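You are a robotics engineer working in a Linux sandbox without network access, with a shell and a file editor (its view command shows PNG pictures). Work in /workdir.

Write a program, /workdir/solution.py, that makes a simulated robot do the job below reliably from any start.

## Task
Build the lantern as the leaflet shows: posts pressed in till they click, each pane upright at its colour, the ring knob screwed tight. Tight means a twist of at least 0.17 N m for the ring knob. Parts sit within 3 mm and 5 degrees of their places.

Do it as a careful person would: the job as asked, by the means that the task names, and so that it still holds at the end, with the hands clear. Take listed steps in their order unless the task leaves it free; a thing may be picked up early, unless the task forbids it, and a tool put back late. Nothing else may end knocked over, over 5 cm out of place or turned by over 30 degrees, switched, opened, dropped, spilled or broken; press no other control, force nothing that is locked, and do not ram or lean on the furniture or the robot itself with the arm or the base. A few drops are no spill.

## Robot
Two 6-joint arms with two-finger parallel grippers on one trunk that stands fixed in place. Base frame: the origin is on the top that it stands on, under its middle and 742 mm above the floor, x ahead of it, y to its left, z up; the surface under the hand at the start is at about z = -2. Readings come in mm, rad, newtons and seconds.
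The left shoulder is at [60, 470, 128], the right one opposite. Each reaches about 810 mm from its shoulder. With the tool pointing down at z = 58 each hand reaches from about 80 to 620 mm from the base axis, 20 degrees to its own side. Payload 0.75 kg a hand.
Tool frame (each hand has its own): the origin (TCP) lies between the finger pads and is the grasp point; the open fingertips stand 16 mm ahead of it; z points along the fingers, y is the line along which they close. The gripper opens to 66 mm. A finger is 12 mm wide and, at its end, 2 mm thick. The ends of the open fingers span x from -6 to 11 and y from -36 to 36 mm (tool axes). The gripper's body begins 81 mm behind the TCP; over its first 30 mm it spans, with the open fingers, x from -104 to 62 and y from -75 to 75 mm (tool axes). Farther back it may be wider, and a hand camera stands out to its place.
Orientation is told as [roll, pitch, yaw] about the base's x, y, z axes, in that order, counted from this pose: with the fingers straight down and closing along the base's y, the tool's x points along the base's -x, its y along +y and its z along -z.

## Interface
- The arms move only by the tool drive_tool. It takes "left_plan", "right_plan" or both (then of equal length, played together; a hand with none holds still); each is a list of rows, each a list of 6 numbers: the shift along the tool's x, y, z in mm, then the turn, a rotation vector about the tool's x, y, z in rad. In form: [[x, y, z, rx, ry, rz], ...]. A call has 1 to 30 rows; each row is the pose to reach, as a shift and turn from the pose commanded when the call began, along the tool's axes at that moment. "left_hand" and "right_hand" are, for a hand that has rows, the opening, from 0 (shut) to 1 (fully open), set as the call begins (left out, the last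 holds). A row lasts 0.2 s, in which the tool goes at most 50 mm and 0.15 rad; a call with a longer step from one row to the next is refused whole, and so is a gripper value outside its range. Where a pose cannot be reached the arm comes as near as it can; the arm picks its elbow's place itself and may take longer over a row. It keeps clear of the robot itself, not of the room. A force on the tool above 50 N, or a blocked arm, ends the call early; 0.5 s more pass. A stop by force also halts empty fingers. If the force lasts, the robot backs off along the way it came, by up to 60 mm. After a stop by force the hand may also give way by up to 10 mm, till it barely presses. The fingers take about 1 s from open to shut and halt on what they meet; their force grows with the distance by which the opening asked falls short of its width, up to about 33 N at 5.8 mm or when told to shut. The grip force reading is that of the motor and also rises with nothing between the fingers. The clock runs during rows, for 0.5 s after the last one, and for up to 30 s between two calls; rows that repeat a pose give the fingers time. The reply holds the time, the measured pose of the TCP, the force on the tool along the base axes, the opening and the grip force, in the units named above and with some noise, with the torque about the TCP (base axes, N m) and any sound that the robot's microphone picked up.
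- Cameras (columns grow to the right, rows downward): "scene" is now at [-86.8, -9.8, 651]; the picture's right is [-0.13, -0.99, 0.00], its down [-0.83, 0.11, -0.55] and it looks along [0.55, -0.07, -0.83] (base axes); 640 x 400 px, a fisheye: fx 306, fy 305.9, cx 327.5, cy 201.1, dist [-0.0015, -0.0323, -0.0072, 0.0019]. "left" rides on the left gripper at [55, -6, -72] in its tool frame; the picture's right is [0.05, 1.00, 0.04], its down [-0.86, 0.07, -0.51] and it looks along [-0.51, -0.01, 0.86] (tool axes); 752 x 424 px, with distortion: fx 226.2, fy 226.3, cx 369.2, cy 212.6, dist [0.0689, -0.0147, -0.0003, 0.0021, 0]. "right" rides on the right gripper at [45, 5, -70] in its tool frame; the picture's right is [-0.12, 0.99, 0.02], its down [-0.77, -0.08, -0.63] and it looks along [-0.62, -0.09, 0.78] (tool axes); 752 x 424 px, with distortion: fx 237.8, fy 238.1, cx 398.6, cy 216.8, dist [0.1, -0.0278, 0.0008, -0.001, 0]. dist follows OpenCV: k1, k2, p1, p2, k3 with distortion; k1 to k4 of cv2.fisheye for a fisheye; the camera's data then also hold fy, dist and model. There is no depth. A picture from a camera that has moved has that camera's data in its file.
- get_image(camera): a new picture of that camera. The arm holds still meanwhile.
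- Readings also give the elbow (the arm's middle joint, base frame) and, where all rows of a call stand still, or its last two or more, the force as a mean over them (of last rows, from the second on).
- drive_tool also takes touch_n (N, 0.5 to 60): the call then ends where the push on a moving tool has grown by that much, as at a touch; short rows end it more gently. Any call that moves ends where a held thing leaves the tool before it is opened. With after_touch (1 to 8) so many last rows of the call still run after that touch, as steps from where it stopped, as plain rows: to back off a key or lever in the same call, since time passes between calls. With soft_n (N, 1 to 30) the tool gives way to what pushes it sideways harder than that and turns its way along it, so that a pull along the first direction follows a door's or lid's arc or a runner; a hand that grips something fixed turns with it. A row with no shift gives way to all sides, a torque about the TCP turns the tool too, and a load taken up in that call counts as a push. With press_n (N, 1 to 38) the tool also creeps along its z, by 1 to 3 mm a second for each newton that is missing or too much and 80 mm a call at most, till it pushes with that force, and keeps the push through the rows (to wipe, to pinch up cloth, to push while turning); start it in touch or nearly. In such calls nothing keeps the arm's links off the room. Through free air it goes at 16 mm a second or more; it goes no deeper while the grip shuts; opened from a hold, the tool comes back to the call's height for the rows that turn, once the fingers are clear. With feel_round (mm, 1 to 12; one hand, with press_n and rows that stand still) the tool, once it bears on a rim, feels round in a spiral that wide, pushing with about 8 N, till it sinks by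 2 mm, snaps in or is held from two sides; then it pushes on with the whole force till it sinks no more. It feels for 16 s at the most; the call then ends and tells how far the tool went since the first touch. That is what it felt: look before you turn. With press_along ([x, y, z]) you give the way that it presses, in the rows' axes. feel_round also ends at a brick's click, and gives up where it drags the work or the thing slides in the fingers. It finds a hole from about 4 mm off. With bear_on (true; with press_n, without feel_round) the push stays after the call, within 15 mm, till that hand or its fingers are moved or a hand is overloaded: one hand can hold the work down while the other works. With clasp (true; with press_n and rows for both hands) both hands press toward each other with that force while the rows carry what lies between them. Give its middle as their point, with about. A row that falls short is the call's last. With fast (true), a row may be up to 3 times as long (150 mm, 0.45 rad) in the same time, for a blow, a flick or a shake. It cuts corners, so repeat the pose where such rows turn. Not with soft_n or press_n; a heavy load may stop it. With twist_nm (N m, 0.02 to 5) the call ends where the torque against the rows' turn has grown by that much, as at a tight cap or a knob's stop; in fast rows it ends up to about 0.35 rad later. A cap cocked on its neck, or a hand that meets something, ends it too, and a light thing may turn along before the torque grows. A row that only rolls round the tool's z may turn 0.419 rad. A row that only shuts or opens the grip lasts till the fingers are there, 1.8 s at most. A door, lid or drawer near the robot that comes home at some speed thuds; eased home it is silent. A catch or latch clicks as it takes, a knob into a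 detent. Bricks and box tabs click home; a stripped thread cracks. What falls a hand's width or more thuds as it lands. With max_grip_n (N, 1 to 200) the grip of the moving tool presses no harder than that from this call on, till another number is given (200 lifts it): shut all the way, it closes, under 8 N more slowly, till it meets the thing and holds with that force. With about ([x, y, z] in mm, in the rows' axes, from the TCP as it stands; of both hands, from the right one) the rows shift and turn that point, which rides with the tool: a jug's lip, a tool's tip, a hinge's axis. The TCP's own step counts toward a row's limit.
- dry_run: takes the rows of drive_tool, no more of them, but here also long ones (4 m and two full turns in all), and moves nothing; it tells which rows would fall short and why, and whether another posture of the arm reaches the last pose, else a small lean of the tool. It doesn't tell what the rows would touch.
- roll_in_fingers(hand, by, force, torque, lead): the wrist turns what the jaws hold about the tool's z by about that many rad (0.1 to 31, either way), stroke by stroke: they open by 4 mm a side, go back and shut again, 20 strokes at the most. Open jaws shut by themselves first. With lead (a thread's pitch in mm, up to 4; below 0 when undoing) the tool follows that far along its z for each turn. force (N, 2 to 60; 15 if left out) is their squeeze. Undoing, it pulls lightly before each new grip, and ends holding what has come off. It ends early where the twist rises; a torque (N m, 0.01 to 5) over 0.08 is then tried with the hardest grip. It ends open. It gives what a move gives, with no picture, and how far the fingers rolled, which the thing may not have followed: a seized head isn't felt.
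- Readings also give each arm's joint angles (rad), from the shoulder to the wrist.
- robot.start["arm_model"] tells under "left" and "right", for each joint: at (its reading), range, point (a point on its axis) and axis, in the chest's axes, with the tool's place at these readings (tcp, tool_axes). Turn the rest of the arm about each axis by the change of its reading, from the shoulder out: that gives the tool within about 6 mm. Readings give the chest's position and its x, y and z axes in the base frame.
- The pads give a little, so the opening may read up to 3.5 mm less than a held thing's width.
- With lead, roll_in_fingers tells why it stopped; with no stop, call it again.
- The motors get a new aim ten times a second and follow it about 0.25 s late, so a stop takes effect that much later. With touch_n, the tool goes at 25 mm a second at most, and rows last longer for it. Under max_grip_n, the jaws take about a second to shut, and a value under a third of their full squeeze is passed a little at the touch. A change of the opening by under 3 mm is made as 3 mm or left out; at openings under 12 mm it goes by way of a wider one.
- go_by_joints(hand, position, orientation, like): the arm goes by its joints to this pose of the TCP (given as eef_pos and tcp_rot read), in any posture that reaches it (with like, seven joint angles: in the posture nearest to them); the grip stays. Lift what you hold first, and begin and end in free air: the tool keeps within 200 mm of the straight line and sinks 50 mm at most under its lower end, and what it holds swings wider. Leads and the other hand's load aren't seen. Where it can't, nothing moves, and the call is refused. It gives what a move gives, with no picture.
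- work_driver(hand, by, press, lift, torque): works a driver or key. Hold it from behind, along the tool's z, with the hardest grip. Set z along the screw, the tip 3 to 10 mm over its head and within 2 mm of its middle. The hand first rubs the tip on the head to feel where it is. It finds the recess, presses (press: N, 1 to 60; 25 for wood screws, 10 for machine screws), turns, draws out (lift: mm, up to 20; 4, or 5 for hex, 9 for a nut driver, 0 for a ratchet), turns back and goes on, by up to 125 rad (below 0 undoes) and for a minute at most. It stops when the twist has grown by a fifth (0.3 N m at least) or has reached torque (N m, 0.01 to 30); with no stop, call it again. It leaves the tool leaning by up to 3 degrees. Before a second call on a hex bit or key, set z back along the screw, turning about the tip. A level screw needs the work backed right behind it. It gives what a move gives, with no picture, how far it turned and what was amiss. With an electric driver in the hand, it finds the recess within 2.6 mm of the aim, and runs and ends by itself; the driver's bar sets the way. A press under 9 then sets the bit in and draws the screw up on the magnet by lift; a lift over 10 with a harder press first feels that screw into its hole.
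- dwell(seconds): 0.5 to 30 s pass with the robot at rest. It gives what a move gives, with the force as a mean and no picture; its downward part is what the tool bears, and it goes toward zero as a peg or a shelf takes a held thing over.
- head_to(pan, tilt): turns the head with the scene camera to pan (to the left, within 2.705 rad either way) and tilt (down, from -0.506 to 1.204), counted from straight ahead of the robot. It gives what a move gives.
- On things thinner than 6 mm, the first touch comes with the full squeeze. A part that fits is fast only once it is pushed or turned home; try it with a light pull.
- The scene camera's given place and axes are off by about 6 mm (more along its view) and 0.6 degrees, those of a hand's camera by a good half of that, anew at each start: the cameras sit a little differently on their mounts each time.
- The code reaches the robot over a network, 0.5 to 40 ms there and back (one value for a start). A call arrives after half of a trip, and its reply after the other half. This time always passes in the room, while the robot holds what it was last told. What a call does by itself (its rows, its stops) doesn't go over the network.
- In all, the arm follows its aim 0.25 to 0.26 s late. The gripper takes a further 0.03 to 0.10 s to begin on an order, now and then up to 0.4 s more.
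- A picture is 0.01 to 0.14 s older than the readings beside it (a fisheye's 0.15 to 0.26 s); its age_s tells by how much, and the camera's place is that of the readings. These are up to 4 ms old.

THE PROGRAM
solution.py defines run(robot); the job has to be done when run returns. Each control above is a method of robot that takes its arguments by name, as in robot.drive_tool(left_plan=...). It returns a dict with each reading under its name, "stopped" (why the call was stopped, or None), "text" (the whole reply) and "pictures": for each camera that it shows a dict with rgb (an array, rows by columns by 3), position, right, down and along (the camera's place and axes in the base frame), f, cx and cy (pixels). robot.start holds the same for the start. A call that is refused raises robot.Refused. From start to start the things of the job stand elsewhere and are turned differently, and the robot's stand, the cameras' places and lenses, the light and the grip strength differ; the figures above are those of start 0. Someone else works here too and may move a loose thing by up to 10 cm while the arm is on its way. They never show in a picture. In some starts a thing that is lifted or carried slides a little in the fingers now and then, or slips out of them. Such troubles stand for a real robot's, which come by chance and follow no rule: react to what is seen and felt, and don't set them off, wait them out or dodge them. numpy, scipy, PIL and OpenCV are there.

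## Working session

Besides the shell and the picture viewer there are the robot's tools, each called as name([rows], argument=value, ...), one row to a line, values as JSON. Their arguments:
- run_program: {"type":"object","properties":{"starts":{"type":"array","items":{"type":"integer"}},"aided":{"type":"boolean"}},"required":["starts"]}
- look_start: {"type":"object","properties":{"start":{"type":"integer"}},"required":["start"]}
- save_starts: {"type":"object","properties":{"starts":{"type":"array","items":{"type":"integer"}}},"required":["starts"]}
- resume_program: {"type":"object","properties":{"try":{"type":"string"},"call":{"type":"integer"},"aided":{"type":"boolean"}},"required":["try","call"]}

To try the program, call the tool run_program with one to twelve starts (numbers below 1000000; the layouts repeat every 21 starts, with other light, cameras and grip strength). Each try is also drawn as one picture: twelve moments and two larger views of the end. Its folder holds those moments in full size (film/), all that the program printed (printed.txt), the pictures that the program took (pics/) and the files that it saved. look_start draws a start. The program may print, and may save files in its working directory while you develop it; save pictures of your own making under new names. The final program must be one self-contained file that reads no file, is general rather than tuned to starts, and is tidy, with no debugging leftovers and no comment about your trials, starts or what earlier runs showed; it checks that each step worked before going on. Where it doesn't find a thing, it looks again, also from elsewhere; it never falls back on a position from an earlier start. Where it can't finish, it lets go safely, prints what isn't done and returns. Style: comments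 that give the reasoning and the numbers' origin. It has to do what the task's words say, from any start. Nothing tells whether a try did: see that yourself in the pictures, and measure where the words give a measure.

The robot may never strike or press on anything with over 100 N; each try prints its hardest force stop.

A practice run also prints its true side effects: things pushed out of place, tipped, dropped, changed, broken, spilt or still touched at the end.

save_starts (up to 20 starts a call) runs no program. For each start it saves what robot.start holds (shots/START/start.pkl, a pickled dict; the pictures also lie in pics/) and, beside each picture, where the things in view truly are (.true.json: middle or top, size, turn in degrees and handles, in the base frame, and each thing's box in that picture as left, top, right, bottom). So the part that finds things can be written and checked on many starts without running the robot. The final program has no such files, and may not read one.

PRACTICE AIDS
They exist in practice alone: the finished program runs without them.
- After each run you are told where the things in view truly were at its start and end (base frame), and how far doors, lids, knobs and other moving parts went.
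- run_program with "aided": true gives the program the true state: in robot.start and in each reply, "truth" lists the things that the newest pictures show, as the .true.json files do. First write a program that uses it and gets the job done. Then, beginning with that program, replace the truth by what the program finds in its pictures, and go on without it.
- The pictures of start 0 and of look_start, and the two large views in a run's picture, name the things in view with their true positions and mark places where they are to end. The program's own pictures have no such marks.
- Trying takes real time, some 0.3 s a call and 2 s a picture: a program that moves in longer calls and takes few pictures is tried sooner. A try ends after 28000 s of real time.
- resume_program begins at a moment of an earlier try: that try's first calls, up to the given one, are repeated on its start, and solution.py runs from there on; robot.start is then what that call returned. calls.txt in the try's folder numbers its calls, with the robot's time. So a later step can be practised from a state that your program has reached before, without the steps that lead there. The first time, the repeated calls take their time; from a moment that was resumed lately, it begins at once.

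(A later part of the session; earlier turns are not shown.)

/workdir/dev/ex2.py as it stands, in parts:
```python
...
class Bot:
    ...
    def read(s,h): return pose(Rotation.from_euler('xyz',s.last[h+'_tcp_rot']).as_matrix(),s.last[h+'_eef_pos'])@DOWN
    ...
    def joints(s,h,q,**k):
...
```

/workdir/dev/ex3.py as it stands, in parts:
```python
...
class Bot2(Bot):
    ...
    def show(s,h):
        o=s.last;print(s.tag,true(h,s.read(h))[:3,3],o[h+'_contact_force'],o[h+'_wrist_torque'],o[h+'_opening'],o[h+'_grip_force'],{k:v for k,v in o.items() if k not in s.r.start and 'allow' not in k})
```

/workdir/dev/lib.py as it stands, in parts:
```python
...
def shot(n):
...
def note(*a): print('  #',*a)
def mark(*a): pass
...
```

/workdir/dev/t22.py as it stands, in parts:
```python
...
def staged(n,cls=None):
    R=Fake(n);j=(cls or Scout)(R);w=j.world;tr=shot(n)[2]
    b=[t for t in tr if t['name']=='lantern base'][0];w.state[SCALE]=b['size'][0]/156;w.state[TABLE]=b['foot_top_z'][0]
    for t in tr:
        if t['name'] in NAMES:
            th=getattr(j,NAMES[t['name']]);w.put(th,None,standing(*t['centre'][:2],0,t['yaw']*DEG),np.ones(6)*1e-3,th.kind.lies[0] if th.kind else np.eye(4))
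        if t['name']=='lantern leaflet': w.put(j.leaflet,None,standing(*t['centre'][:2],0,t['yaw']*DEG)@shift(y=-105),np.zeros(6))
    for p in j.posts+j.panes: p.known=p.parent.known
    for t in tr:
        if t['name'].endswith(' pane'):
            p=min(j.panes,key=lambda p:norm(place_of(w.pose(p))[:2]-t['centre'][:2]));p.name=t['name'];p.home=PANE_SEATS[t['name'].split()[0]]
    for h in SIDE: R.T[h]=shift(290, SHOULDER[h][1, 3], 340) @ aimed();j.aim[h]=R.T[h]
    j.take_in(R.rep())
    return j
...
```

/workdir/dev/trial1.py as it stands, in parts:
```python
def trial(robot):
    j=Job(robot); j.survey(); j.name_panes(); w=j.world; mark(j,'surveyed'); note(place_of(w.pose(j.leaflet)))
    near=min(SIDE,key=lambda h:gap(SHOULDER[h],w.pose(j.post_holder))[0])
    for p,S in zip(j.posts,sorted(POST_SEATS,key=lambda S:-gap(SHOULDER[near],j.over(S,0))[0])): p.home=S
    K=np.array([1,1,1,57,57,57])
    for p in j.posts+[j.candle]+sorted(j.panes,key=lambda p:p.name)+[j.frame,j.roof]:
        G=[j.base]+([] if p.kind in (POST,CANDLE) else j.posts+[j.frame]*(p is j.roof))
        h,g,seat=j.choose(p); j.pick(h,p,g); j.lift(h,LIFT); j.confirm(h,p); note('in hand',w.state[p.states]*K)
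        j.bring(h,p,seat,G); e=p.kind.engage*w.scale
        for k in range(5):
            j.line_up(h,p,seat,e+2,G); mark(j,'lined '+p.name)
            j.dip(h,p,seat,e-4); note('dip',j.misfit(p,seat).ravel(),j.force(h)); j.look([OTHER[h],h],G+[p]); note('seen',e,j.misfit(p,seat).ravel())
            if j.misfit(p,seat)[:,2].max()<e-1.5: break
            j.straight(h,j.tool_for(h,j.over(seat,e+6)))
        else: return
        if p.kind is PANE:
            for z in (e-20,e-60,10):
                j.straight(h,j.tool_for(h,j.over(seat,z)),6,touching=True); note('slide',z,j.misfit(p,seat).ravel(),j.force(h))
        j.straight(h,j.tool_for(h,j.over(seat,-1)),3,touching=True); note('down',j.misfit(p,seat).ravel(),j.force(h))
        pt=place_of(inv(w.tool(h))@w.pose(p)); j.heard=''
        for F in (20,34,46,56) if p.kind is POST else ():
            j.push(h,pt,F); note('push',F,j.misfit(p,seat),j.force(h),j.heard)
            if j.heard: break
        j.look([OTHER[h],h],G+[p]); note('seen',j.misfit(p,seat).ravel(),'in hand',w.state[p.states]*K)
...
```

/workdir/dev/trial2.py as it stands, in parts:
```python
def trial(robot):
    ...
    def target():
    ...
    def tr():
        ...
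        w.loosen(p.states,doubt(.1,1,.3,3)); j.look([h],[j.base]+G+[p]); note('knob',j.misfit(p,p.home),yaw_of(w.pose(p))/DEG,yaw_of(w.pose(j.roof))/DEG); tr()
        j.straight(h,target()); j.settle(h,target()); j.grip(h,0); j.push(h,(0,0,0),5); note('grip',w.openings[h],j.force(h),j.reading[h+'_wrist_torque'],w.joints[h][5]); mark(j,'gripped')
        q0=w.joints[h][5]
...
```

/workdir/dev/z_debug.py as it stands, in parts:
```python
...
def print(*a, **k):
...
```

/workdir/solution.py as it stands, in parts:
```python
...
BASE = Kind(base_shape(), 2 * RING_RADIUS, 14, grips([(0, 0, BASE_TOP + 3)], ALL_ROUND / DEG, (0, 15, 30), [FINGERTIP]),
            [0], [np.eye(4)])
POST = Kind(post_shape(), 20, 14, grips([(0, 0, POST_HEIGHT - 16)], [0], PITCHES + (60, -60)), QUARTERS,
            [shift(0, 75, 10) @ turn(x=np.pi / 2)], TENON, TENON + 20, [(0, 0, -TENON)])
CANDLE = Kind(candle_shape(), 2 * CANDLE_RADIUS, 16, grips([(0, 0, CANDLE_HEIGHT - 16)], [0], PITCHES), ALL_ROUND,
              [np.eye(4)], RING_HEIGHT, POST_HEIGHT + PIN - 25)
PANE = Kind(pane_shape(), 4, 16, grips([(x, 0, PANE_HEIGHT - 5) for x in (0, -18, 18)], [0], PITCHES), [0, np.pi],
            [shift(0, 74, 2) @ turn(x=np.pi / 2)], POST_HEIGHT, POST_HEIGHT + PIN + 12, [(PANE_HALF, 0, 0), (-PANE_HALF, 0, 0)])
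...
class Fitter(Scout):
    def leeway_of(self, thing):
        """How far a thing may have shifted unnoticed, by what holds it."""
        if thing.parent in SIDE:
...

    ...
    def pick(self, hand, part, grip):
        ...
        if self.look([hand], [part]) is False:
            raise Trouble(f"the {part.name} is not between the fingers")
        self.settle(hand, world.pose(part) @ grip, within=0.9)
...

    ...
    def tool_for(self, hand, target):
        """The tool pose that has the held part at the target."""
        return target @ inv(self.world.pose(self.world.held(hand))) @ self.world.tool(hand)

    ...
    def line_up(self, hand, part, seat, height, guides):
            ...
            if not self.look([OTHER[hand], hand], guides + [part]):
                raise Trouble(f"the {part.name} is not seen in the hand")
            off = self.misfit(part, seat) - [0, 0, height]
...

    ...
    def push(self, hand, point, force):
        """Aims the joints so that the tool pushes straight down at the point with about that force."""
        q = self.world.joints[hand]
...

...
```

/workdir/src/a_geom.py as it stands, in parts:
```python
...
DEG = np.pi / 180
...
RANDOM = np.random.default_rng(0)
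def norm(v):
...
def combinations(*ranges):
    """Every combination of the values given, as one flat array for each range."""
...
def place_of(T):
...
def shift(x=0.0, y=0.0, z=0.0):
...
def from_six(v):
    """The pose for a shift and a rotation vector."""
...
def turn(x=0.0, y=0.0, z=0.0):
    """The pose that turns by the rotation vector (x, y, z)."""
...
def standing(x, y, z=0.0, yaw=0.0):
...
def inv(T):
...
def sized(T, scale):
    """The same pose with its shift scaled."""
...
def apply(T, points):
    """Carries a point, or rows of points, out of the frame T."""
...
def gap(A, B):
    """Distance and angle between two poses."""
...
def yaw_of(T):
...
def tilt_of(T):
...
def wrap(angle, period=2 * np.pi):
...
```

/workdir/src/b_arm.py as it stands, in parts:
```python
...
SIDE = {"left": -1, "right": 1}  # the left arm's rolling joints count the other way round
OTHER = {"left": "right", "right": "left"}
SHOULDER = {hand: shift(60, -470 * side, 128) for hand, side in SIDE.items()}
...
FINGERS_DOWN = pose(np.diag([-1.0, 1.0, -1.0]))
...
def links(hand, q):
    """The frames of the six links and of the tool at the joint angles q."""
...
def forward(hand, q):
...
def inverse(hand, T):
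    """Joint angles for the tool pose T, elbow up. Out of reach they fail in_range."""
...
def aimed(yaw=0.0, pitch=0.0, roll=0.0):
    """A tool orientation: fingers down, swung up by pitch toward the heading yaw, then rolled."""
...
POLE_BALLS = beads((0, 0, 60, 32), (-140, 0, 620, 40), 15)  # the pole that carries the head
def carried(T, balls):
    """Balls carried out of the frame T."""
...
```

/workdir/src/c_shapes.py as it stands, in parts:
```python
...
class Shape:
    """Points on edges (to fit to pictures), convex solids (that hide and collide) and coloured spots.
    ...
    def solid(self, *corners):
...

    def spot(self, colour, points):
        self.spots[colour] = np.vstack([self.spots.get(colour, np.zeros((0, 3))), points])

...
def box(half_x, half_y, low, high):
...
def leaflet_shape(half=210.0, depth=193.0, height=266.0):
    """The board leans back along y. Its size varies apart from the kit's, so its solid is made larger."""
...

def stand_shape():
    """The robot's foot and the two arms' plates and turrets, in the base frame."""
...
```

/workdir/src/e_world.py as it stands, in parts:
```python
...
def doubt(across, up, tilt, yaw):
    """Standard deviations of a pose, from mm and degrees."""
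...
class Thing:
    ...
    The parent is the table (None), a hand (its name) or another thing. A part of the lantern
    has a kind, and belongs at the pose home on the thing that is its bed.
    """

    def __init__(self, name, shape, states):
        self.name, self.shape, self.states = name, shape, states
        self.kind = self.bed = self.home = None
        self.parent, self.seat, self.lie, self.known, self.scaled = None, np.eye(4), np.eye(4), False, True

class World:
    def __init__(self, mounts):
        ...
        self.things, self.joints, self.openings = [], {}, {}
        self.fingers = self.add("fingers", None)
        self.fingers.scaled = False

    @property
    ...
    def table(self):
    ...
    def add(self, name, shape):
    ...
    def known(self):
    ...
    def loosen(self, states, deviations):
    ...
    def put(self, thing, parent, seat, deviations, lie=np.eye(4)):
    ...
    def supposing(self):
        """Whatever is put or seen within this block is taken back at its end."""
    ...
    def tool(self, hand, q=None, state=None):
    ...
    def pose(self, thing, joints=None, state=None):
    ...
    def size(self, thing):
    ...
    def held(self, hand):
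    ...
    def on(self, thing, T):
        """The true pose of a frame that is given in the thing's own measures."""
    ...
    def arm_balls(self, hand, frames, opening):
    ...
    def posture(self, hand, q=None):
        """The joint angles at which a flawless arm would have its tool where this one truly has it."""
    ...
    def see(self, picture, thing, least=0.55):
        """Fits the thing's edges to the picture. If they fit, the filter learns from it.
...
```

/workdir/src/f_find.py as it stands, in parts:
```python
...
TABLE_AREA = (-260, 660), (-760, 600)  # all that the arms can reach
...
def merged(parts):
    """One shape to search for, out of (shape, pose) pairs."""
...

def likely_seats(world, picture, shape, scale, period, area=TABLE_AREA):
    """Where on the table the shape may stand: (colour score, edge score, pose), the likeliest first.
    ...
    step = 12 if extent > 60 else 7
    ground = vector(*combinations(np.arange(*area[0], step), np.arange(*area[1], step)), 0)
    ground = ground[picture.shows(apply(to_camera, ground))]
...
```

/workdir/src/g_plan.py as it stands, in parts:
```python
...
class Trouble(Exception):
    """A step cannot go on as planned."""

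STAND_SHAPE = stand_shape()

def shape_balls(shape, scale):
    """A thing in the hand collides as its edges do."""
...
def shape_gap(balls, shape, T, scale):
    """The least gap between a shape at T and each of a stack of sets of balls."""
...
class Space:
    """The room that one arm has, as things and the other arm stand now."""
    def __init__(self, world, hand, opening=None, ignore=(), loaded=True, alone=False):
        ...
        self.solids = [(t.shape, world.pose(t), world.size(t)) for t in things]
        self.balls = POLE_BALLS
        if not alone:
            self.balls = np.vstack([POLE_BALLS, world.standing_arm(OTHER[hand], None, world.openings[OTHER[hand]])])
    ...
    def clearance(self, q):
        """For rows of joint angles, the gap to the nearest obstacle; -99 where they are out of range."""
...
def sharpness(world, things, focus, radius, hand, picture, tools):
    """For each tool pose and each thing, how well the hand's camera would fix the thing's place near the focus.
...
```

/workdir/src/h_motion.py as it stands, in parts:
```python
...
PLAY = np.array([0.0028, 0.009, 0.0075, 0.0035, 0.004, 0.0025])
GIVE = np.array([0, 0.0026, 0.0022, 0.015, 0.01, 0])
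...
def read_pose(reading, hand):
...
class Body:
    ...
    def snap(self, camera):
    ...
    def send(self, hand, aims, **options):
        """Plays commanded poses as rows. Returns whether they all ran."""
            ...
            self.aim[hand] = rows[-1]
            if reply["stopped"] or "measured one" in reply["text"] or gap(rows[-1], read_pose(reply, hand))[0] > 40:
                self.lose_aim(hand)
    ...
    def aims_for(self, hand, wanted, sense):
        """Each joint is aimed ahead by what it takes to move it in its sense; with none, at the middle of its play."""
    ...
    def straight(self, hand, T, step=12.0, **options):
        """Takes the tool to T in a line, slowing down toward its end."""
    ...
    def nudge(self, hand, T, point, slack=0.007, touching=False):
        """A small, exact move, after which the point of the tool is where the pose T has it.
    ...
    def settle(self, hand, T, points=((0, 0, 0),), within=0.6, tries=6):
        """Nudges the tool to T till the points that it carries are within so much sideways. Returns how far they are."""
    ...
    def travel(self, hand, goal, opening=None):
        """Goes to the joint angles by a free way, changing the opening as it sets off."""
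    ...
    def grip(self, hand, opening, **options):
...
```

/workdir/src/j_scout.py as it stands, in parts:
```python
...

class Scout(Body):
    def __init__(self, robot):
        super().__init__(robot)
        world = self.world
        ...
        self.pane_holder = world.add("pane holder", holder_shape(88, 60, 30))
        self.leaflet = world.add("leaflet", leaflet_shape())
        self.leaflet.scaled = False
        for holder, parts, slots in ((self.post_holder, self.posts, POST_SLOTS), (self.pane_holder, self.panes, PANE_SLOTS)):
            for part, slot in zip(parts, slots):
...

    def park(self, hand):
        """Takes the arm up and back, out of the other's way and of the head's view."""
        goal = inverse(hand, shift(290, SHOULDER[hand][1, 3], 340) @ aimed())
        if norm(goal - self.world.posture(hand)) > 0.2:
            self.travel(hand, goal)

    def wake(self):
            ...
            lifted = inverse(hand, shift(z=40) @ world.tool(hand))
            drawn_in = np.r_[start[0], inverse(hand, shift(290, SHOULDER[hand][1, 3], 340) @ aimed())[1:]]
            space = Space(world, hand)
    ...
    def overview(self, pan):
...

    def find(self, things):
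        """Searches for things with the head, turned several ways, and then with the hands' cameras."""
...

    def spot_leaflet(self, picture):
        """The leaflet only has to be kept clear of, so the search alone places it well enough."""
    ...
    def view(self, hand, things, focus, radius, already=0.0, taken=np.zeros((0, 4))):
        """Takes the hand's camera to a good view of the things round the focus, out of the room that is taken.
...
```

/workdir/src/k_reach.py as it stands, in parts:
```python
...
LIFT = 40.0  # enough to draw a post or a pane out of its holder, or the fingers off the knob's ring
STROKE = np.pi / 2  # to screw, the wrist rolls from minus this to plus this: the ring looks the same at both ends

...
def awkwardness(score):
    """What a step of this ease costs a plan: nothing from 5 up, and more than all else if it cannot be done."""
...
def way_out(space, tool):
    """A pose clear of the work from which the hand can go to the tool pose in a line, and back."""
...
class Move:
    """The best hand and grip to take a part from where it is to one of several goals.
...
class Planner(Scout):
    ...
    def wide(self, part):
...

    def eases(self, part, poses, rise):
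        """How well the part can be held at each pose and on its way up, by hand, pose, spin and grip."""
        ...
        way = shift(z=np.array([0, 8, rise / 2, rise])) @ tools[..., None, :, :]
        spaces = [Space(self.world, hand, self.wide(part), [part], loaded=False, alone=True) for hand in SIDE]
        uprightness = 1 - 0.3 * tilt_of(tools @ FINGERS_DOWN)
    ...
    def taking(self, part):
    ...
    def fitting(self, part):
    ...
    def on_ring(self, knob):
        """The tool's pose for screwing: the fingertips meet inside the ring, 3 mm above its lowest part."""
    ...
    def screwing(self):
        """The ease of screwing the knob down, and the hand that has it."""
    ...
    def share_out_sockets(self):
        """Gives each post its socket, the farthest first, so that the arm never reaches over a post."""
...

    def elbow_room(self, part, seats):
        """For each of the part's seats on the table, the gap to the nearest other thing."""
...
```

View /workdir/v/a.png

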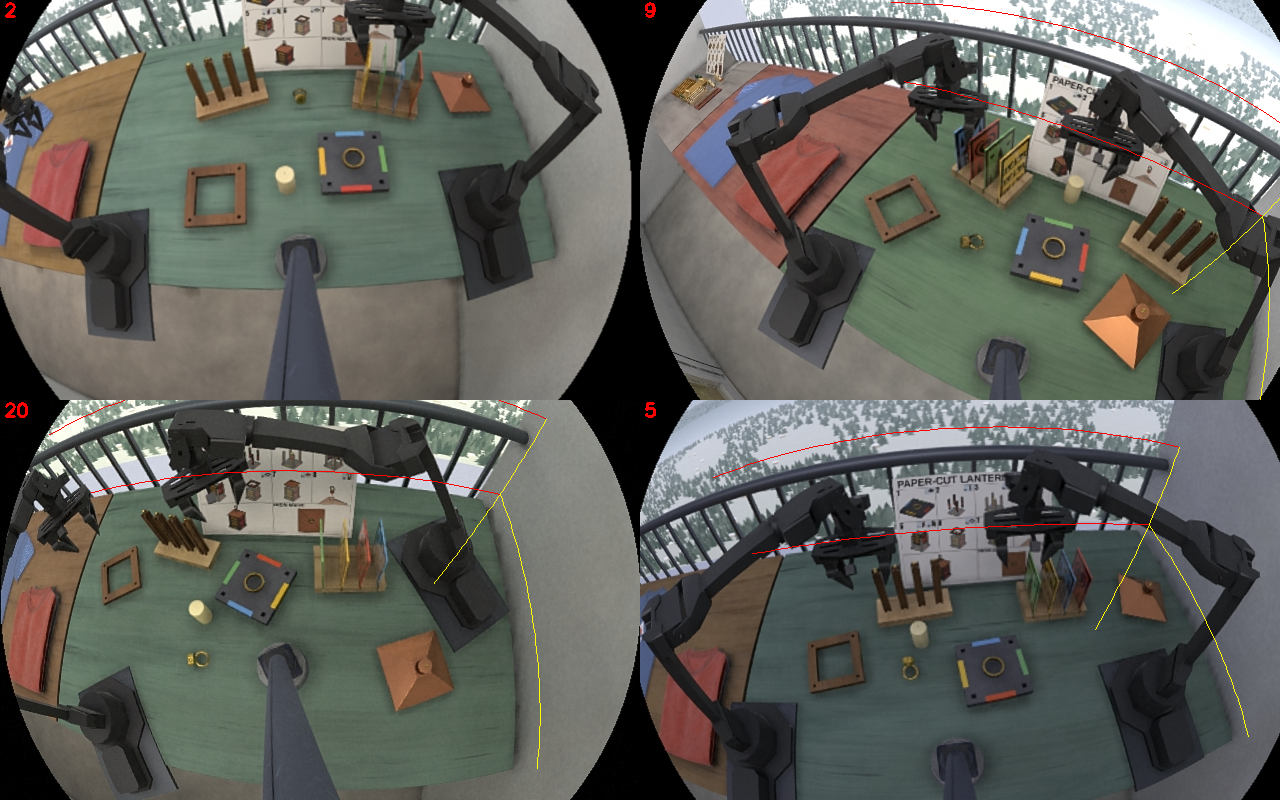

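```bash
cd /workdir && cat > dev/ed.py <<'E'
def sub(f,a,b,n=1):
    f='/workdir/'+(f if '/' in f else 'src/'+f); s=open(f).read(); assert a in s,(f,a); open(f,'w').write(s.replace(a,b) if n==0 else s.replace(a,b,n))
def between(f,a,b,new):
    f='/workdir/'+(f if '/' in f else 'src/'+f); s=open(f).read(); i=s.index(a); k=s.index(b,i+1) if b else len(s); open(f,'w').write(s[:i]+new+s[k:])
E
cd dev && python - <<'E'
from ed import *
sub('c_shapes.py','''def stand_shape():''','''def room_shape():
    """The railing and the wall that adjoin the table, in the frame of the leaflet, which stands at its far edge."""
    shape = Shape()
    shape.solid(box(1500, 100, -50, 310) + [0, 325, 0])
    shape.solid(box(300, 1500, -50, 1500) + [945, 0, 0])
    return shape


def stand_shape():''')
sub('g_plan.py','STAND_SHAPE = stand_shape()','STAND_SHAPE, ROOM_SHAPE = stand_shape(), room_shape()')
sub('g_plan.py','''        self.balls = POLE_BALLS
''','''        if world.leaflet.known:
            self.solids.append((ROOM_SHAPE, world.pose(world.leaflet), 1.0))
        self.balls = POLE_BALLS
''')
sub('e_world.py','''        self.fingers = self.add("fingers", None)
        self.fingers.scaled = False
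''','''        self.fingers, self.leaflet = self.add("fingers", None), self.add("leaflet", leaflet_shape())
        self.fingers.scaled = self.leaflet.scaled = False
''')
sub('j_scout.py','''        self.leaflet = world.add("leaflet", leaflet_shape())
        self.leaflet.scaled = False
''','')
sub('j_scout.py','self.leaflet','self.world.leaflet',0)
sub('j_scout.py','''

class Scout(Body):''','''
PARKED = np.array([0, -0.42, 1.5, 0, 1.8, 0])  # drawn in, with the fingertips 60 mm above the leaflet's top


class Scout(Body):''')
sub('j_scout.py','''        goal = inverse(hand, shift(290, SHOULDER[hand][1, 3], 340) @ aimed())
        if norm(goal - self.world.posture(hand)) > 0.2:
            self.travel(hand, goal)''','''        if norm(PARKED - self.world.posture(hand)) > 0.2:
            self.travel(hand, PARKED)''')
sub('j_scout.py','inverse(hand, shift(290, SHOULDER[hand][1, 3], 340) @ aimed())[1:]]','PARKED[1:]]')
between('j_scout.py','    def spot(self','    def find(self','''    def spot(self, picture, thing):
        """Searches a picture for a thing that stands or lies on the table. Returns whether it is there."""
        world, family, heading = self.world, self.family(thing), yaw_of(thing.seat)
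        for member in family:
            member.known = False
        guesses = []
        for lie in thing.kind.lies if thing.kind else [np.eye(4)]:
            period = 2 * np.pi / (1 if tilt_of(lie) > 0.1 else len(thing.kind.spins) if thing.kind else 2)
            shape = merged([(thing.shape, lie)] + [(member.shape, member.seat) for member in family[1:]])
            for colour, edge, seat in likely_seats(world, picture, shape, world.scale, period)[:2]:
                # A holder that has been pushed aside still has its slots the same way round.
                seat = seat @ turn(z=period * np.round((heading - yaw_of(seat)) / period))
                guesses.append((colour * edge, colour, seat, lie))
        for _, colour, seat, lie in sorted(guesses, key=lambda guess: -guess[0]):
            world.put(thing, None, seat, doubt(6, 0.15, 0.15, 5), lie)
            if colour > 0.2 and world.see(picture, thing, 0.6 if not picture.fisheye else 0.38 if thing is self.knob else 0.5):
                note('spotted', thing.name, place_of(world.pose(thing)), '%.2f %.2f' % (colour, thing.match))
                for member in family[1:]:
                    world.put(member, thing, member.seat, doubt(1, 0.3, 1.2, 3))
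                return True
        thing.known = False
        return False

''')
sub('j_scout.py','''    def spot_leaflet(self''','''    def glance(self, doubted=()):
        """Checks with the head that all is still where it was, and searches for what is not."""
        world = self.world
        for hand in SIDE:
            self.park(hand)
        picture, lost = self.overview(0.0), list(doubted)
        for thing in world.things:
            if thing.scaled and thing.parent is None and thing not in lost:
                with world.supposing():
                    world.loosen(thing.states, doubt(2.5, 0.5, 0.3, 2))
                    if not thing.known or world.see(picture, thing, 0.28) is False:
                        lost.append(thing)
                    note('glance', thing.name, '%.2f' % getattr(thing, 'match', -1))
        if lost:
            print("looking for the", ", ".join(thing.name for thing in lost))
            self.find(lost)

    def spot_leaflet(self''')
sub('f_find.py',', period, area=TABLE_AREA):',', period):')
sub('f_find.py','np.arange(*area[0], step), np.arange(*area[1], step)','np.arange(*TABLE_AREA[0], step), np.arange(*TABLE_AREA[1], step)')
sub('h_motion.py','''or gap(rows[-1], read_pose(reply, hand))[0] > 40:''','''or "out of reach" in reply["text"]:''')
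between('k_reach.py','    def elbow_room',None,'''    def gaps_round(self, part, seats):
        """For the robot's stand (None) and each thing on the table, its gap to the part at each of the seats."""
        world = self.world
        balls = carried(shift(z=world.table) @ seats @ sized(part.kind.lies[0], world.scale), shape_balls(part.shape, world.scale))
        gaps = {thing: shape_gap(balls, thing.shape, world.pose(thing), world.size(thing))
                for thing in world.known() if thing is not part and thing.parent is None}
        return {None: shape_gap(balls, STAND_SHAPE, np.eye(4), 1.0), **gaps}

    def step_ease(self, count, seat, gone):
        """The ease of the step that follows so many others, if the base stood at the seat and some parts were gone."""
        world, steps = self.world, self.steps()
        with world.supposing():
            world.put(self.base, None, seat, np.zeros(6))
            self.share_out_sockets()
            for part in gone:
                part.known = False
            for part in steps[:count]:
                world.put(part, part.bed, part.home, np.zeros(6))
            if count == len(steps):
                return self.screwing()[0]
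            part = steps[count]
            there = self.fitting(part)
            if part.kind in (POST, PANE):
                return self.move(part, there).score
            # The other parts can be set down on the way, to change hands or grip.
            return min(there.max(), self.taking(part).max() if part.known else 10)

    def building_site(self):
        """The path along which to slide the base so that all steps are within easy reach, and the parts in its way.

        The path is None if the base had best stay. Sites are tried from near to far, each only till
        it is worse than the best so far. The step that ruled out one site is tried first on the next.
        """
        world, now = self.world, self.world.pose(self.base)
        x, y, yaw = combinations(np.arange(-260, 261, 20), np.arange(-260, 261, 20), np.array([0, -12, 12, -24, 24]) * DEG)
        costs = np.hypot(x, y) / 150 + abs(yaw) + EXTRA_MOVE * ((x != 0) | (y != 0) | (yaw != 0))
        best, least, counts, here = None, np.inf, list(range(len(self.steps()) + 1)), self.taking(self.base)
        shares = np.linspace(0, 1, 9)[1:]
        for i in np.argsort(costs):
            if costs[i] >= least:
                break
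            path = standing(now[0, 3] + shares * x[i], now[1, 3] + shares * y[i], 0, yaw_of(now) + shares * yaw[i])
            in_way = [thing for thing, gaps in self.gaps_round(self.base, path).items() if costs[i] and np.any(gaps < 4 + 10 * shares)]
            cost = costs[i] + sum(EXTRA_MOVE if thing and thing.kind else np.inf for thing in in_way)
            for count in list(counts):
                if cost < least:
                    cost += awkwardness(self.step_ease(count, path[-1], in_way))
                    counts.insert(0, counts.pop(counts.index(count)))
            if costs[i] and cost < least:
                there = self.eases(self.base, shift(z=world.table) @ path[3::4], LIFT, in_way).min(axis=1, keepdims=True)
                cost += awkwardness(Move(BASE, world.scale, here, there).score)
            if cost < least:
                best, least = (path if costs[i] else None, in_way), cost
        note('site', least, place_of(now), None if best[0] is None else place_of(best[0][-1]), [t.name for t in best[1]])
        return best

    def stopover(self, part, path=None):
        """A free seat on the table to which the part can be taken, and from there into the lantern.

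        Returns the ease of it all, the first move and the seat. The base's path, if it has one ahead, stays free.
        """
        world, here, count = self.world, self.taking(part), 600
        # The table reaches at least 120 mm beyond this patch before the leaflet.
        seats = world.leaflet.seat @ standing(RANDOM.uniform(-420, 420, count), RANDOM.uniform(-400, -60, count), 0,
                                              RANDOM.uniform(-np.pi, np.pi, count))
        poses = shift(z=world.table) @ seats @ sized(part.kind.lies[0], world.scale)
        gaps = list(self.gaps_round(part, seats).values())
        for seat in () if path is None else path:
            gaps.append(shape_gap(carried(poses, shape_balls(part.shape, world.scale)), BASE.shape, shift(z=world.table) @ seat, world.scale))
        # Small parts would fit into the top frame, where the fingers have no room.
        gaps.append(gap(poses, world.pose(self.frame))[0] - 60 + 200 * (part is self.frame))
        room, best = np.minimum(np.min(gaps, axis=0), 70), (0, None, None)
        for i in np.argsort(0.05 * norm(place_of(seats) - [250, 0, 0]) - room)[:60]:
            first = Move(part.kind, world.scale, here, self.eases(part, poses[i:i + 1], LIFT))
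            if room[i] < 20 or first.score <= best[0]:
                continue
            with world.supposing():
                if path is not None:
                    world.put(self.base, None, path[-1], np.zeros(6))
                    for earlier in self.steps()[:self.steps().index(part)]:
                        world.put(earlier, earlier.bed, earlier.home, np.zeros(6))
                world.put(part, None, seats[i], np.zeros(6), part.kind.lies[0])
                score = min(first.score, max(self.move(part, self.fitting(part)).score, 0.1))
            if score > best[0]:
                best = score, first, seats[i]
            if score > 5:
                break
        return best


''')
sub('k_reach.py','''    def eases(self, part, poses, rise):''','''    def eases(self, part, poses, rise, gone=()):''')
sub('k_reach.py','''self.wide(part), [part], loaded''','''self.wide(part), [part, *gone], loaded''')
sub('k_reach.py','''STROKE = np''','''EXTRA_MOVE = 0.7  # what it costs a plan to move a thing once more, against the awkwardness of its steps
STROKE = np''')
sub('e_world.py','''        self.kind = self.bed = self.home = None
''','''        self.kind = self.bed = self.home = self.origin = None
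''')
sub('e_world.py','''on the thing that is its bed.
''','''on the thing that is its bed. Its origin is the
    parent, seat and lie from which it was last taken.
''')
sub('dev/t22.py',"w.put(j.leaflet,None,standing(*t['centre'][:2],0,t['yaw']*DEG)@shift(y=-105),np.zeros(6))","w.put(w.leaflet,None,standing(*t['centre'][:2],0,t['yaw']*DEG)@shift(y=-t['size'][1]/2),np.zeros(6))")
sub('dev/t22.py',"shift(290, SHOULDER[h][1, 3], 340) @ aimed()","forward(h,PARKED)")
sub('dev/t22.py',"tr=shot(n)[2]\n","tr=shot(n)[2]\n    if n<19 or n>20: tr+=[t for t in shot((n+21)%42)[2] if t['name'] in ('post holder','lantern leaflet') and not any(u['name']==t['name'] for u in tr)]\n")
E
cat > ../src/l_fitter.py <<'E'
# ----------------------------------------------------------------------------
# Taking parts, putting them down and putting them in
# ----------------------------------------------------------------------------

IN_FINGERS = np.array([0.7, 0.15, 0.7, 0.3 * DEG, 1.0 * DEG, 0.3 * DEG])  # a held part slides along the pads only


class Fitter(Planner):
    def looseness(self, thing):
        """How far a thing may have shifted unnoticed, by what holds it."""
        if thing.parent in SIDE:
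            return IN_FINGERS
        if thing.parent is None:
            return doubt(1, 0.1, 0.1, 70 / norm(thing.shape.points).max())
        return doubt(0.1, 0.2, 0.1, 0.2) if thing.parent is thing.bed else doubt(0.6, 0.1, 0.7, 1.5)

    def look(self, cameras, things):
        """Takes a picture with each camera and fits the things, ever more widely where one is not seen.

        Returns for each thing whether it was seen, or None if it is out of view.
        """
        pictures, seen = [self.snap(camera) for camera in cameras], []
        for thing in things:
            for widening in (1, 4, 10):
                self.world.loosen(thing.states, widening * self.looseness(thing))
                outcomes = [self.world.see(picture, thing) for picture in pictures]
                if True in outcomes or False not in outcomes or thing.parent is thing.bed is self.base and thing is not things[-1]:
                    break
            seen.append(True if True in outcomes else False if False in outcomes else None)
        return seen

    def confirm(self, hand, part):
        seen = self.look([hand], [thing for thing in (part.parent, part) if isinstance(thing, Thing)])
        if not seen[-1]:
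            raise Missing(part.parent if len(seen) == 2 and seen[0] is False else part)

    def gripped(self, hand, part):
        """Whether the fingers stand as they would on the part; the pads give by up to 3.5 mm."""
        return -4.5 < self.world.openings[hand] - part.kind.width * self.world.scale < 2

    def pick(self, part, move):
        """Shuts the hand on the part, looking at it from afar, from close by and between the fingers."""
        world, hand, opening = self.world, move.hand, self.wide(part)
        note('pick', part.name, hand, '%.1f' % move.score)
        if move.score <= 0:
            raise Trouble(f"the {part.name} is out of reach")
        self.park(OTHER[hand])
        self.view(hand, [part], place_of(world.pose(part) @ move.grip), 50)
        self.confirm(hand, part)
        self.travel(hand, inverse(hand, way_out(Space(world, hand, opening), world.pose(part) @ move.grip)), opening)
        self.confirm(hand, part)
        self.straight(hand, shift(z=3) @ world.pose(part) @ move.grip)
        if self.look([hand], [part])[0] is False:
            raise Trouble(f"the {part.name} is not between the fingers")
        self.settle(hand, world.pose(part) @ move.grip, within=0.9, tries=4)
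        self.grip(hand, 0)
        note('gripped', part.name, world.openings[hand], part.kind.width * world.scale, self.reading[hand + '_grip_force'], self.force(hand))
        if not self.gripped(hand, part):
            self.grip(hand, opening)
            raise Trouble(f"the fingers did not shut on the {part.name}")
        part.origin = part.parent, part.seat @ from_six(world.state[part.states]), part.lie
        world.put(part, hand, np.eye(4), 1.5 * IN_FINGERS, sized(inv(move.grip), 1 / world.scale))

    def lift(self, part):
        hand = part.parent
        self.straight(hand, shift(z=LIFT) @ self.world.tool(hand), 7, touching=True)
        if not self.look([hand], [part])[0]:
            raise Trouble(f"the {part.name} is not seen in the hand")
        note('in hand', self.world.state[part.states] * [1, 1, 1, 57, 57, 57])

    def tool_for(self, part, target):
        """The tool pose that has the held part at the target."""
        return target @ inv(self.world.pose(part)) @ self.world.tool(part.parent)

    def in_tool(self, part, points):
        """Points of the held part, in the tool's frame."""
        return apply(inv(self.world.tool(part.parent)) @ self.world.pose(part), np.multiply(points, self.world.scale))

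    def push(self, hand, force, point=(0, 0, 0)):
        """Aims the joints so that the tool pushes straight down at the point with about that force."""
        q = self.world.joints[hand]
        places = apply(forward(hand, q + 1e-4 * np.eye(7, 6, -1)), point)
        torques = (places[0, 2] - places[1:, 2]) * 10 * force
        start, end = inverse(hand, self.aim[hand]), self.aims_for(hand, q, np.clip(GIVE * torques / PLAY, -1, 1)) + GIVE * torques
        return self.send(hand, forward(hand, start + np.outer([0.3, 0.6, 0.8, 1, 1, 1], end - start)))

    def let_go(self, part, parent, seat, lie, deviations):
        hand = part.parent
        self.push(hand, 0)
        self.grip(hand, self.wide(part))
        self.world.put(part, parent, seat, deviations, lie)
        self.withdraw(hand)

    def withdraw(self, hand):
        self.straight(hand, way_out(Space(self.world, hand), self.world.tool(hand)), 8)

    def set_down(self, part, parent, seat, lie):
        """Puts the held part on the table, or back into its holder."""
        world, hand = self.world, part.parent

        def target(height):
            ground = world.on(parent, seat) if parent else shift(z=world.table) @ seat
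            return self.tool_for(part, shift(z=height) @ ground @ sized(lie, world.scale))

        self.travel(hand, inverse(hand, target(LIFT)))
        self.look([hand], [thing for thing in (parent, part) if thing])
        self.settle(hand, target(30 if parent else 6), tries=3)
        self.straight(hand, target(-1), 3, touching=True)
        self.let_go(part, parent, seat, lie, doubt(2, 0.15, 0.15, 5))
        self.confirm(hand, part)

    # -- Into the lantern

    def over(self, part, height):
        """The part's pose at a height above its place in the lantern."""
        return self.world.on(part.bed, part.home) @ shift(z=height)

    def misfit(self, part):
        """How far each of the part's key points is from its place, along the axes of that place."""
        keys = part.kind.keys * self.world.scale
        return apply(inv(self.over(part, 0)) @ self.world.pose(part), keys) - keys

    def entered(self, part):
        off = self.misfit(part)
        return norm(off[:, :2]).max() < 4 and -4 < off[:, 2].max() < part.kind.engage * self.world.scale - 1.5

    def guides(self, part):
        """What has to be seen of the lantern to put the part in."""
        if part is self.knob:
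            return [self.base, self.frame, self.roof]
        return [self.base] + ([] if part.kind in (POST, CANDLE) else self.posts + [self.frame] * (part is self.roof))

    def watch(self, part, hand):
        """Looks at the lantern and the part with the hand's camera, and with the other one unless it is parked."""
        cameras = [camera for camera in (OTHER[hand], hand) if camera == hand or not self.parked(camera)]
        seen = self.look(cameras, self.guides(part) + [part])
        if not any(seen[:-1]):
            raise Missing(self.base)
        if part.parent == hand and (seen[-1] is False or not self.gripped(hand, part)):
            raise Trouble(f"the {part.name} is not seen in the hand")
        return seen[-1]

    def bring(self, part):
        """Carries the part over its place and has the other hand watch where it is to go in."""
        world, hand, kind = self.world, part.parent, part.kind
        self.travel(hand, inverse(hand, self.tool_for(part, self.over(part, kind.rise * world.scale))))
        self.watch(part, hand)
        self.straight(hand, self.tool_for(part, self.over(part, (kind.engage + 12) * world.scale)))
        focus = apply(self.over(part, kind.engage * world.scale), kind.keys.mean(axis=0) * world.scale)
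        radius, things = 25 + 0.7 * norm(kind.keys[:, :2]).max(), self.guides(part) + [part]
        way = inverse(hand, self.tool_for(part, self.over(part, np.linspace(0, kind.rise + 30, 4))))
        own = sharpness(world, things, focus, radius, hand, self.pictures[hand], world.tool(hand)[None])
        try:
            self.view(OTHER[hand], things, focus, radius, own, world.arm_balls(hand, links(hand, way), self.wide(part)).reshape(-1, 4))
        except Trouble as trouble:
            print("going on with one camera:", trouble)

    def line_up(self, part, height):
        hand = part.parent
        for attempt in range(4):
            self.watch(part, hand)
            off = self.misfit(part) - [0, 0, height]
            note('line up', off.ravel())
            if attempt and norm(off * [1, 1, 0.4]).max() < 0.9:
                return
            self.settle(hand, self.tool_for(part, self.over(part, height)), self.in_tool(part, part.kind.keys))

    def enter(self, part):
        """Lines the part up 2 mm above the lantern and dips it 6 mm, till it is seen to have gone in."""
        hand, engage = part.parent, part.kind.engage * self.world.scale
        for attempt in range(5):
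            self.line_up(part, engage + 2)
            mark(self, 'lined ' + part.name)
            self.nudge(hand, self.tool_for(part, self.over(part, engage - 4)), self.in_tool(part, part.kind.keys.mean(axis=0)), 0.016, True)
            self.watch(part, hand)
            note('dipped', self.misfit(part).ravel(), '%.1f' % engage, self.force(hand))
            if self.entered(part):
                return
            self.straight(hand, self.tool_for(part, self.over(part, engage + 6)))
        raise Trouble(f"the {part.name} does not go in")

    def press_home(self, part):
        """Pushes a post ever harder till it clicks. The last push reads just under the arm's limit of 50 N."""
        for force in (20, 32, 42, 50, 57):
            if "snap" not in self.heard:
                self.push(part.parent, force, self.in_tool(part, (0, 0, 0)))
                note('push', force, self.misfit(part), self.force(part.parent), self.heard)
        return "snap" in self.heard

    def seated(self, part, within):
        off = self.misfit(part)
        return max(norm(off[:, :2]).max(), off[:, 2].max() - part.kind.rest) < within and tilt_of(self.world.pose(part)) < 4 * DEG

    def put_in(self, part):
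        hand, rest = part.parent, part.kind.rest
        if not self.entered(part):
            self.bring(part)
            self.heard = ""
            self.enter(part)
        if self.misfit(part)[0, 2] > 30:
            self.straight(hand, self.tool_for(part, self.over(part, 10)), 7, touching=True)
        self.straight(hand, self.tool_for(part, self.over(part, rest - 1)), 3, touching=True)
        note('down', self.misfit(part).ravel(), self.force(hand))
        if part.kind is POST and not self.press_home(part):
            raise Trouble(f"the {part.name} has not clicked")
        self.watch(part, hand)
        note('seen', self.misfit(part).ravel(), 'in hand', self.world.state[part.states] * [1, 1, 1, 57, 57, 57])
        if not self.seated(part, 2.5):
            raise Trouble(f"the {part.name} does not go all the way down")
        self.let_go(part, part.bed, part.home @ shift(z=rest), np.eye(4), doubt(0.5, 1.5, 0.7, 1))
        seen = self.watch(part, hand)
        note('final', seen, self.world.state[part.states] * [1, 1, 1, 57, 57, 57])
        if seen and not self.seated(part, 2.8):
            raise Trouble(f"the {part.name} has not stayed in its place")


E
cat > ../src/m_job.py <<'E'
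# ----------------------------------------------------------------------------
# The job
# ----------------------------------------------------------------------------

# Tight is 0.17 N m. The reading also holds up to 0.08 N m of the wrist's friction, and some of the
# twist is lost under the knob, so the aim is twice what is asked, plus that friction.
TIGHT_READING = 2 * 0.17 + 0.08


class Job(Fitter):
    def __init__(self, robot):
        super().__init__(robot)
        self.doubted = []

    def persist(self, step, *arguments):
        """Does a step. After a trouble it frees the hands and goes on from how things stand then."""
        for attempt in range(7):
            try:
                if attempt:
                    self.recover(give_back=attempt % 3 == 0)
                return step(*arguments)
            except Trouble as trouble:
                print("trying again:", trouble)
                note('TROUBLE', traceback.format_exc()[-900:])
                if isinstance(trouble, Missing):
                    self.doubted.append(trouble.thing)
                last = trouble
        raise last

    def check_hold(self, hand):
        """If the part has left the hand, it is where it fell straight down to, or has to be searched for."""
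        world, part = self.world, self.world.held(hand)
        if part is None or self.gripped(hand, part) and self.look([hand], [part])[0] is not False:
            return
        if self.gripped(hand, part) and world.openings[hand] > 1.5:
            return
        print("the", part.name, "has slipped out of the hand")
        last_seen = place_of(world.pose(part))
        for parent, seat, lie in [part.origin] + [(part.bed, part.home, np.eye(4))] * (part.bed is not None):
            world.put(part, parent, seat, doubt(1, 1, 1, 3), lie)
            if norm((place_of(world.pose(part)) - last_seen)[:2]) < 8:
                return
        part.parent, part.known = None, False

    def recover(self, give_back):
        """Takes both hands clear of the work; if told to, a held part is put back to be taken afresh."""
        world = self.world
        for hand in SIDE:
            self.check_hold(hand)
            part = world.held(hand)
            if part is self.base:
                self.leave_base()
            elif part and self.entered(part):
                if give_back:
                    self.let_go(part, part.bed, part.home @ shift(z=self.misfit(part)[0, 2]), np.eye(4), doubt(1, 3, 1.5, 2))
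            elif part and Space(world, hand).room(world.tool(hand)) < 5:
                self.straight(hand, shift(z=15) @ world.tool(hand), 7, touching=True)
            elif not part and Space(world, hand).room(world.tool(hand)) < 12:
                self.withdraw(hand)
        for hand in sorted(SIDE, key=lambda hand: world.held(hand) is not None):
            if not world.held(hand):
                self.park(hand)
            elif give_back:
                self.set_down(world.held(hand), *world.held(hand).origin)

    def look_round(self):
        """What has been missed twice is searched for anew, whatever the head makes of it."""
        doubted = {thing for thing in self.doubted if self.doubted.count(thing) > 1}
        self.doubted = [thing for thing in self.doubted if thing not in doubted]
        self.glance(doubted)

    def stop_over(self, part, move, seat):
        print("moving the", part.name, "to a handier place")
        self.pick(part, move)
        self.lift(part)
        self.set_down(part, None, seat, part.kind.lies[0] @ move.spin)

    def leave_base(self):
        now = self.world.pose(self.base)
        self.let_go(self.base, None, standing(now[0, 3], now[1, 3], 0, yaw_of(now)), np.eye(4), doubt(3, 0.15, 0.15, 5))

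    def make_room(self):
        """Slides the empty base, by its candle ring, to where the arms reach every place on the lantern."""
        world = self.world
        if any(world.held(hand) for hand in SIDE):
            self.recover(give_back=True)
        self.look_round()
        self.share_out_sockets()
        path, in_way = self.building_site()
        for part in in_way:
            _, move, seat = self.stopover(part, path)
            if move is None:
                raise Trouble(f"there is no free place for the {part.name}")
            self.stop_over(part, move, seat)
            self.look_round()
        if path is not None:
            print("sliding the base within reach")
            before, path = world.pose(self.base), shift(z=world.table) @ path
            move = self.move(self.base, self.eases(self.base, path[3::4], LIFT).min(axis=1, keepdims=True))
            self.pick(self.base, move)
            if gap(before, world.pose(self.base))[0] > 8:
                raise Trouble("the base is not where its path begins")
            height = world.pose(self.base)[2, 3] - path[-1][2, 3]
            self.straight(move.hand, self.tool_for(self.base, shift(z=height) @ path[-1]), 8, touching=True)
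            self.leave_base()
            self.confirm(move.hand, self.base)
            note('base at', place_of(world.pose(self.base)), gap(path[-1], world.pose(self.base)))
            if gap(path[-1], world.pose(self.base))[0] > 12:
                raise Trouble("the base has not come along")
        self.share_out_sockets()

    def fit(self, part):
        if part.parent not in SIDE:
            self.look_round()
            move = self.move(part, self.fitting(part))
            if move.score < 2 and part.parent is None:
                score, first, seat = self.stopover(part)
                if score > max(move.score + 1, 0):
                    self.stop_over(part, first, seat)
                    move = self.move(part, self.fitting(part))
            self.pick(part, move)
            if part.origin[0] is not part.bed:
                part.home = part.home @ part.kind.fits[move.goal] @ move.spin
            if not self.entered(part):
                self.lift(part)
        elif self.doubted and not self.entered(part):
            self.look_round()
        self.put_in(part)

    def ring_pose(self, hand):
        """The upright tool on the knob's ring, with the wrist rolled as far back as a stroke begins."""
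        knob = self.world.pose(self.knob)
        tools = self.on_ring(standing(*place_of(knob), yaw_of(knob) + np.array([0, np.pi])))
        return tools[np.argmin(abs(SIDE[hand] * inverse(hand, tools)[:, 5] + 0.25))]

    def see_knob(self, hand):
        self.world.loosen(self.knob.states, doubt(0.05, 0.6, 0.2, 4))
        if not all(self.look([hand], [self.base, self.roof, self.knob])[1:]):
            raise Trouble("the ring knob is not seen on the roof")
        note('knob', self.misfit(self.knob), yaw_of(self.world.pose(self.knob)) / DEG, place_of(self.world.pose(self.knob)))

    def roll(self, hand, angles, **options):
        """Rolls the wrist, and the knob with it. Returns whether it got to the end."""
        before = yaw_of(self.world.tool(hand) @ FINGERS_DOWN)
        whole = self.send(hand, self.aim[hand] @ turn(z=angles), **options)
        self.knob.lie = turn(z=yaw_of(self.world.tool(hand) @ FINGERS_DOWN) - before) @ self.knob.lie
        return whole

    def tighten(self, hand):
        """Bears down, so that the lantern does not spin, and turns on by small steps. Returns whether it got tight."""
        self.push(hand, 15)
        while SIDE[hand] * self.world.joints[hand][5] < STROKE + 0.6:
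            twist = self.reading[hand + "_wrist_torque"][2]
            note('twist', twist, self.world.joints[hand][5], self.force(hand), self.world.openings[hand], self.heard)
            if twist >= TIGHT_READING:
                print(f"the ring knob took a twist of {twist:.2f} N m, as the wrist reads it")
                return True
            # Against a hard stop the reading grows by some 5 N m for each rad that is commanded.
            if not self.roll(hand, np.clip((TIGHT_READING - twist) / 5, 0.02, 0.06) * np.array([0.5, 1, 1])):
                break
        return False

    def screw(self):
        """Turns the knob by half turns, its ring in the slot between the shut fingers, till it is tight."""
        world, knob = self.world, self.knob
        for hand in SIDE:
            self.park(hand)
        hand, opening = self.screwing()[1], 58 * world.scale
        self.travel(hand, inverse(hand, way_out(Space(world, hand, opening), self.ring_pose(hand))), opening)
        self.see_knob(hand)
        self.straight(hand, shift(z=3) @ self.ring_pose(hand))
        for stroke in range(20):  # the thread takes about ten
            self.see_knob(hand)
            self.straight(hand, self.ring_pose(hand))
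            self.settle(hand, self.ring_pose(hand), tries=4)
            self.grip(hand, 0)
            mark(self, 'stroke')
            try:
                self.push(hand, 5)
                angle = STROKE - SIDE[hand] * world.joints[hand][5]
                free = self.roll(hand, np.linspace(0, angle, int(angle / 0.12) + 2)[1:], twist_nm=0.1)
                note('stroke', free, self.force(hand), self.reading[hand + '_wrist_torque'], world.openings[hand])
                tight = not free and self.tighten(hand)
            finally:
                self.push(hand, 0)
                self.grip(hand, opening)
            if tight:
                self.withdraw(hand)
                self.see_knob(hand)
                if self.misfit(knob)[0, 2] > 2.5:
                    raise Trouble("the ring knob binds before it is down")
                return
        raise Trouble("the ring knob does not get tight")

    def leave(self):
        """Puts back what is still held, and takes the hands clear."""
        for attempt in range(3):
            try:
                return self.recover(give_back=True)
            except Trouble as trouble:
                print("while letting go:", trouble)

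    def build(self):
        fitted, tight = [], False
        try:
            self.persist(self.survey)
            self.persist(self.name_panes)
            mark(self, 'surveyed')
            self.persist(self.make_room)
            mark(self, 'room made')
            for part in self.steps():
                self.persist(self.fit, part)
                fitted.append(part)
                self.doubted = []
                mark(self, 'done ' + part.name)
            self.persist(self.screw)
            tight = True
        except Trouble as trouble:
            print("giving up:", trouble)
        self.leave()
        undone = [f"fitting the {part.name}" for part in self.steps() if part not in fitted] + ["screwing the knob tight"] * (not tight)
        print("NOT DONE: " + ", ".join(undone) if undone else "The lantern is built.")


def run(robot):
    Job(robot).build()
E
python - <<'E'
from ed import *
sub('g_plan.py','''STAND_SHAPE, ROOM''','''class Missing(Trouble):
    def __init__(self, thing):
        super().__init__(f"the {thing.name} is not where it was")
        self.thing = thing


STAND_SHAPE, ROOM''')
sub('j_scout.py','''    def park(self, hand):''','''    def parked(self, hand):
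        return norm(PARKED - self.world.posture(hand)) < 0.2

    def park(self, hand):''')
sub('j_scout.py','if norm(PARKED - self.world.posture(hand)) > 0.2:','if not self.parked(hand):')
E
cat > full.py <<'E'
def trial(robot):
    Job(robot).build()
E
cat > t26.py <<'E'
from t22 import *
import lib
lib.note=lambda *a:None
print(forward('right',PARKED)[:3,3])
for n in map(int,sys.argv[1:]):
    j=staged(n,Planner);w=j.world
    miss=[p.name for p in j.steps()+[w.leaflet] if not p.known or (p.home is None and p.kind is PANE)]
    if miss: print(n,'missing',miss);continue
    j.share_out_sockets();t=time.time();B=w.pose(j.base);s,way=j.building_site();t=time.time()-t
    S=standing(*B[:2,3],0,yaw_of(B)) if s is None else s[-1]
    print('%2d %4.1fs %4d %4d -> %4d %4d %3d d=%3d'%(n,t,*B[:2,3],*S[:2,3],wrap(yaw_of(S)-yaw_of(B))/DEG,norm(B[:2,3]-S[:2,3])),' '.join('%2d'%max(j.step_ease(c,S,way),-1) for c in range(13)),'park %d'%min(Space(w,h).clearance(PARKED[None])[0] for h in SIDE),[(p.name,round(r[0]),r[2][:2,3].round()) for p in way for r in [j.stopover(p,s)]],flush=True)
E
(python t26.py 0 1 2 3 4 5 6 7 8 9 10 > /tmp/o1 2>&1 & python t26.py 11 12 13 14 15 16 17 18 19 20 > /tmp/o2 2>&1; wait); cat /tmp/o1 /tmp/o2
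```

```text
[ 308.29 -470.    374.65]
 0  2.3s  220 -166 ->  200 -166   0 d= 20  6  7  8  9 10 10  9 10  9 10 10 10 10 park 36 []
 1  0.7s  217 -113 ->  217 -113   0 d=  0  7  7  9  9 10  9  9 10 10 10 10 10  9 park 36 []
2 missing ['post 1', 'post 2', 'post 3', 'post 4', 'leaflet']
 3  0.7s  211 -162 ->  211 -162   0 d=  0  6  3  8  9 10  9  9 10 10 10 10 10 10 park 36 []
 4  4.8s  247  -42 ->  187  -82   0 d= 72  7  8  8  9 10  9  7  9  9 10  9 10  5 park 36 []
 5  0.8s  201 -107 ->  201 -107   0 d=  0  7  8  9  9 10  9  9  9  9 10 10 10 10 park 36 []
 6 43.7s  277    7 ->  157  -53 -24 d=134  7  9  9  9  9  9  9  9  7  9  9  9  2 park 36 [('candle', 10, array([ 264., -443.]))]
 7 10.1s  286  -24 ->  186  -44   0 d=101  8  9  9  9  9  9  9  9  7  9  9  9  5 park 36 []
 8 20.9s  291  -37 ->  231  -77 -12 d= 72  7  8  9 10  9  9  7  9 10 10  9 10  4 park 36 []
 9 89.6s  279  -49 ->  179   91 -12 d=172  6  8 10 10  9  9  9  8  9  9 10 10  4 park 36 [('ring knob', 7, array([ 278., -507.]))]
10 89.1s  371   17 ->  171 -103  24 d=233  7  8  9  9 10  9  8  9  9  9 10 10  4 park 36 [('candle', 10, array([ 347., -393.])), ('roof', 10, array([ 304., -405.]))]
[ 308.29 -470.    374.65]
11  5.7s  346  -79 ->  266  -99   0 d= 82  6  8  8  9  9  9  9  9  7  9  9  9  4 park 36 []
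12  2.4s  138 -162 ->  158 -142   0 d= 28  6  7  8  9 10  9  9  9  9 10  8 10 10 park -11 []
13 missing ['leaflet']
14 25.8s  369   -6 ->  289 -106  24 d=128  7  7  9  9 10  9  9  9  8 10 10  8  4 park 36 [('candle', 10, array([130.,  97.]))]
15 27.1s  288  -34 ->  248  -94  12 d= 72  7  8  9  9  9  8  9  9  9  9  9  9  6 park 36 []
16  2.1s  204  -47 ->  204  -67   0 d= 20  8  8  9  8 10 10  9  7  9 10 10  4  7 park 36 []
17  0.8s  241  -53 ->  241  -53   0 d=  0  8  9  9  9  9  9  9  9  8  9  9  9  6 park 36 []
18 11.3s  288  -58 ->  208 -118   0 d=100  6  7  7  8 10  9  9  9  7 10 10 10  4 park 36 []
19  7.6s  241   11 ->  221  -49   0 d= 63  8  9 10 10 10  9 10 10  9 10 10 10  5 park 36 []
20  1.6s  204  -25 ->  204  -45   0 d= 20  8  9 10 10 10  9  8 10 10 10  9 10  7 park 36 []
```

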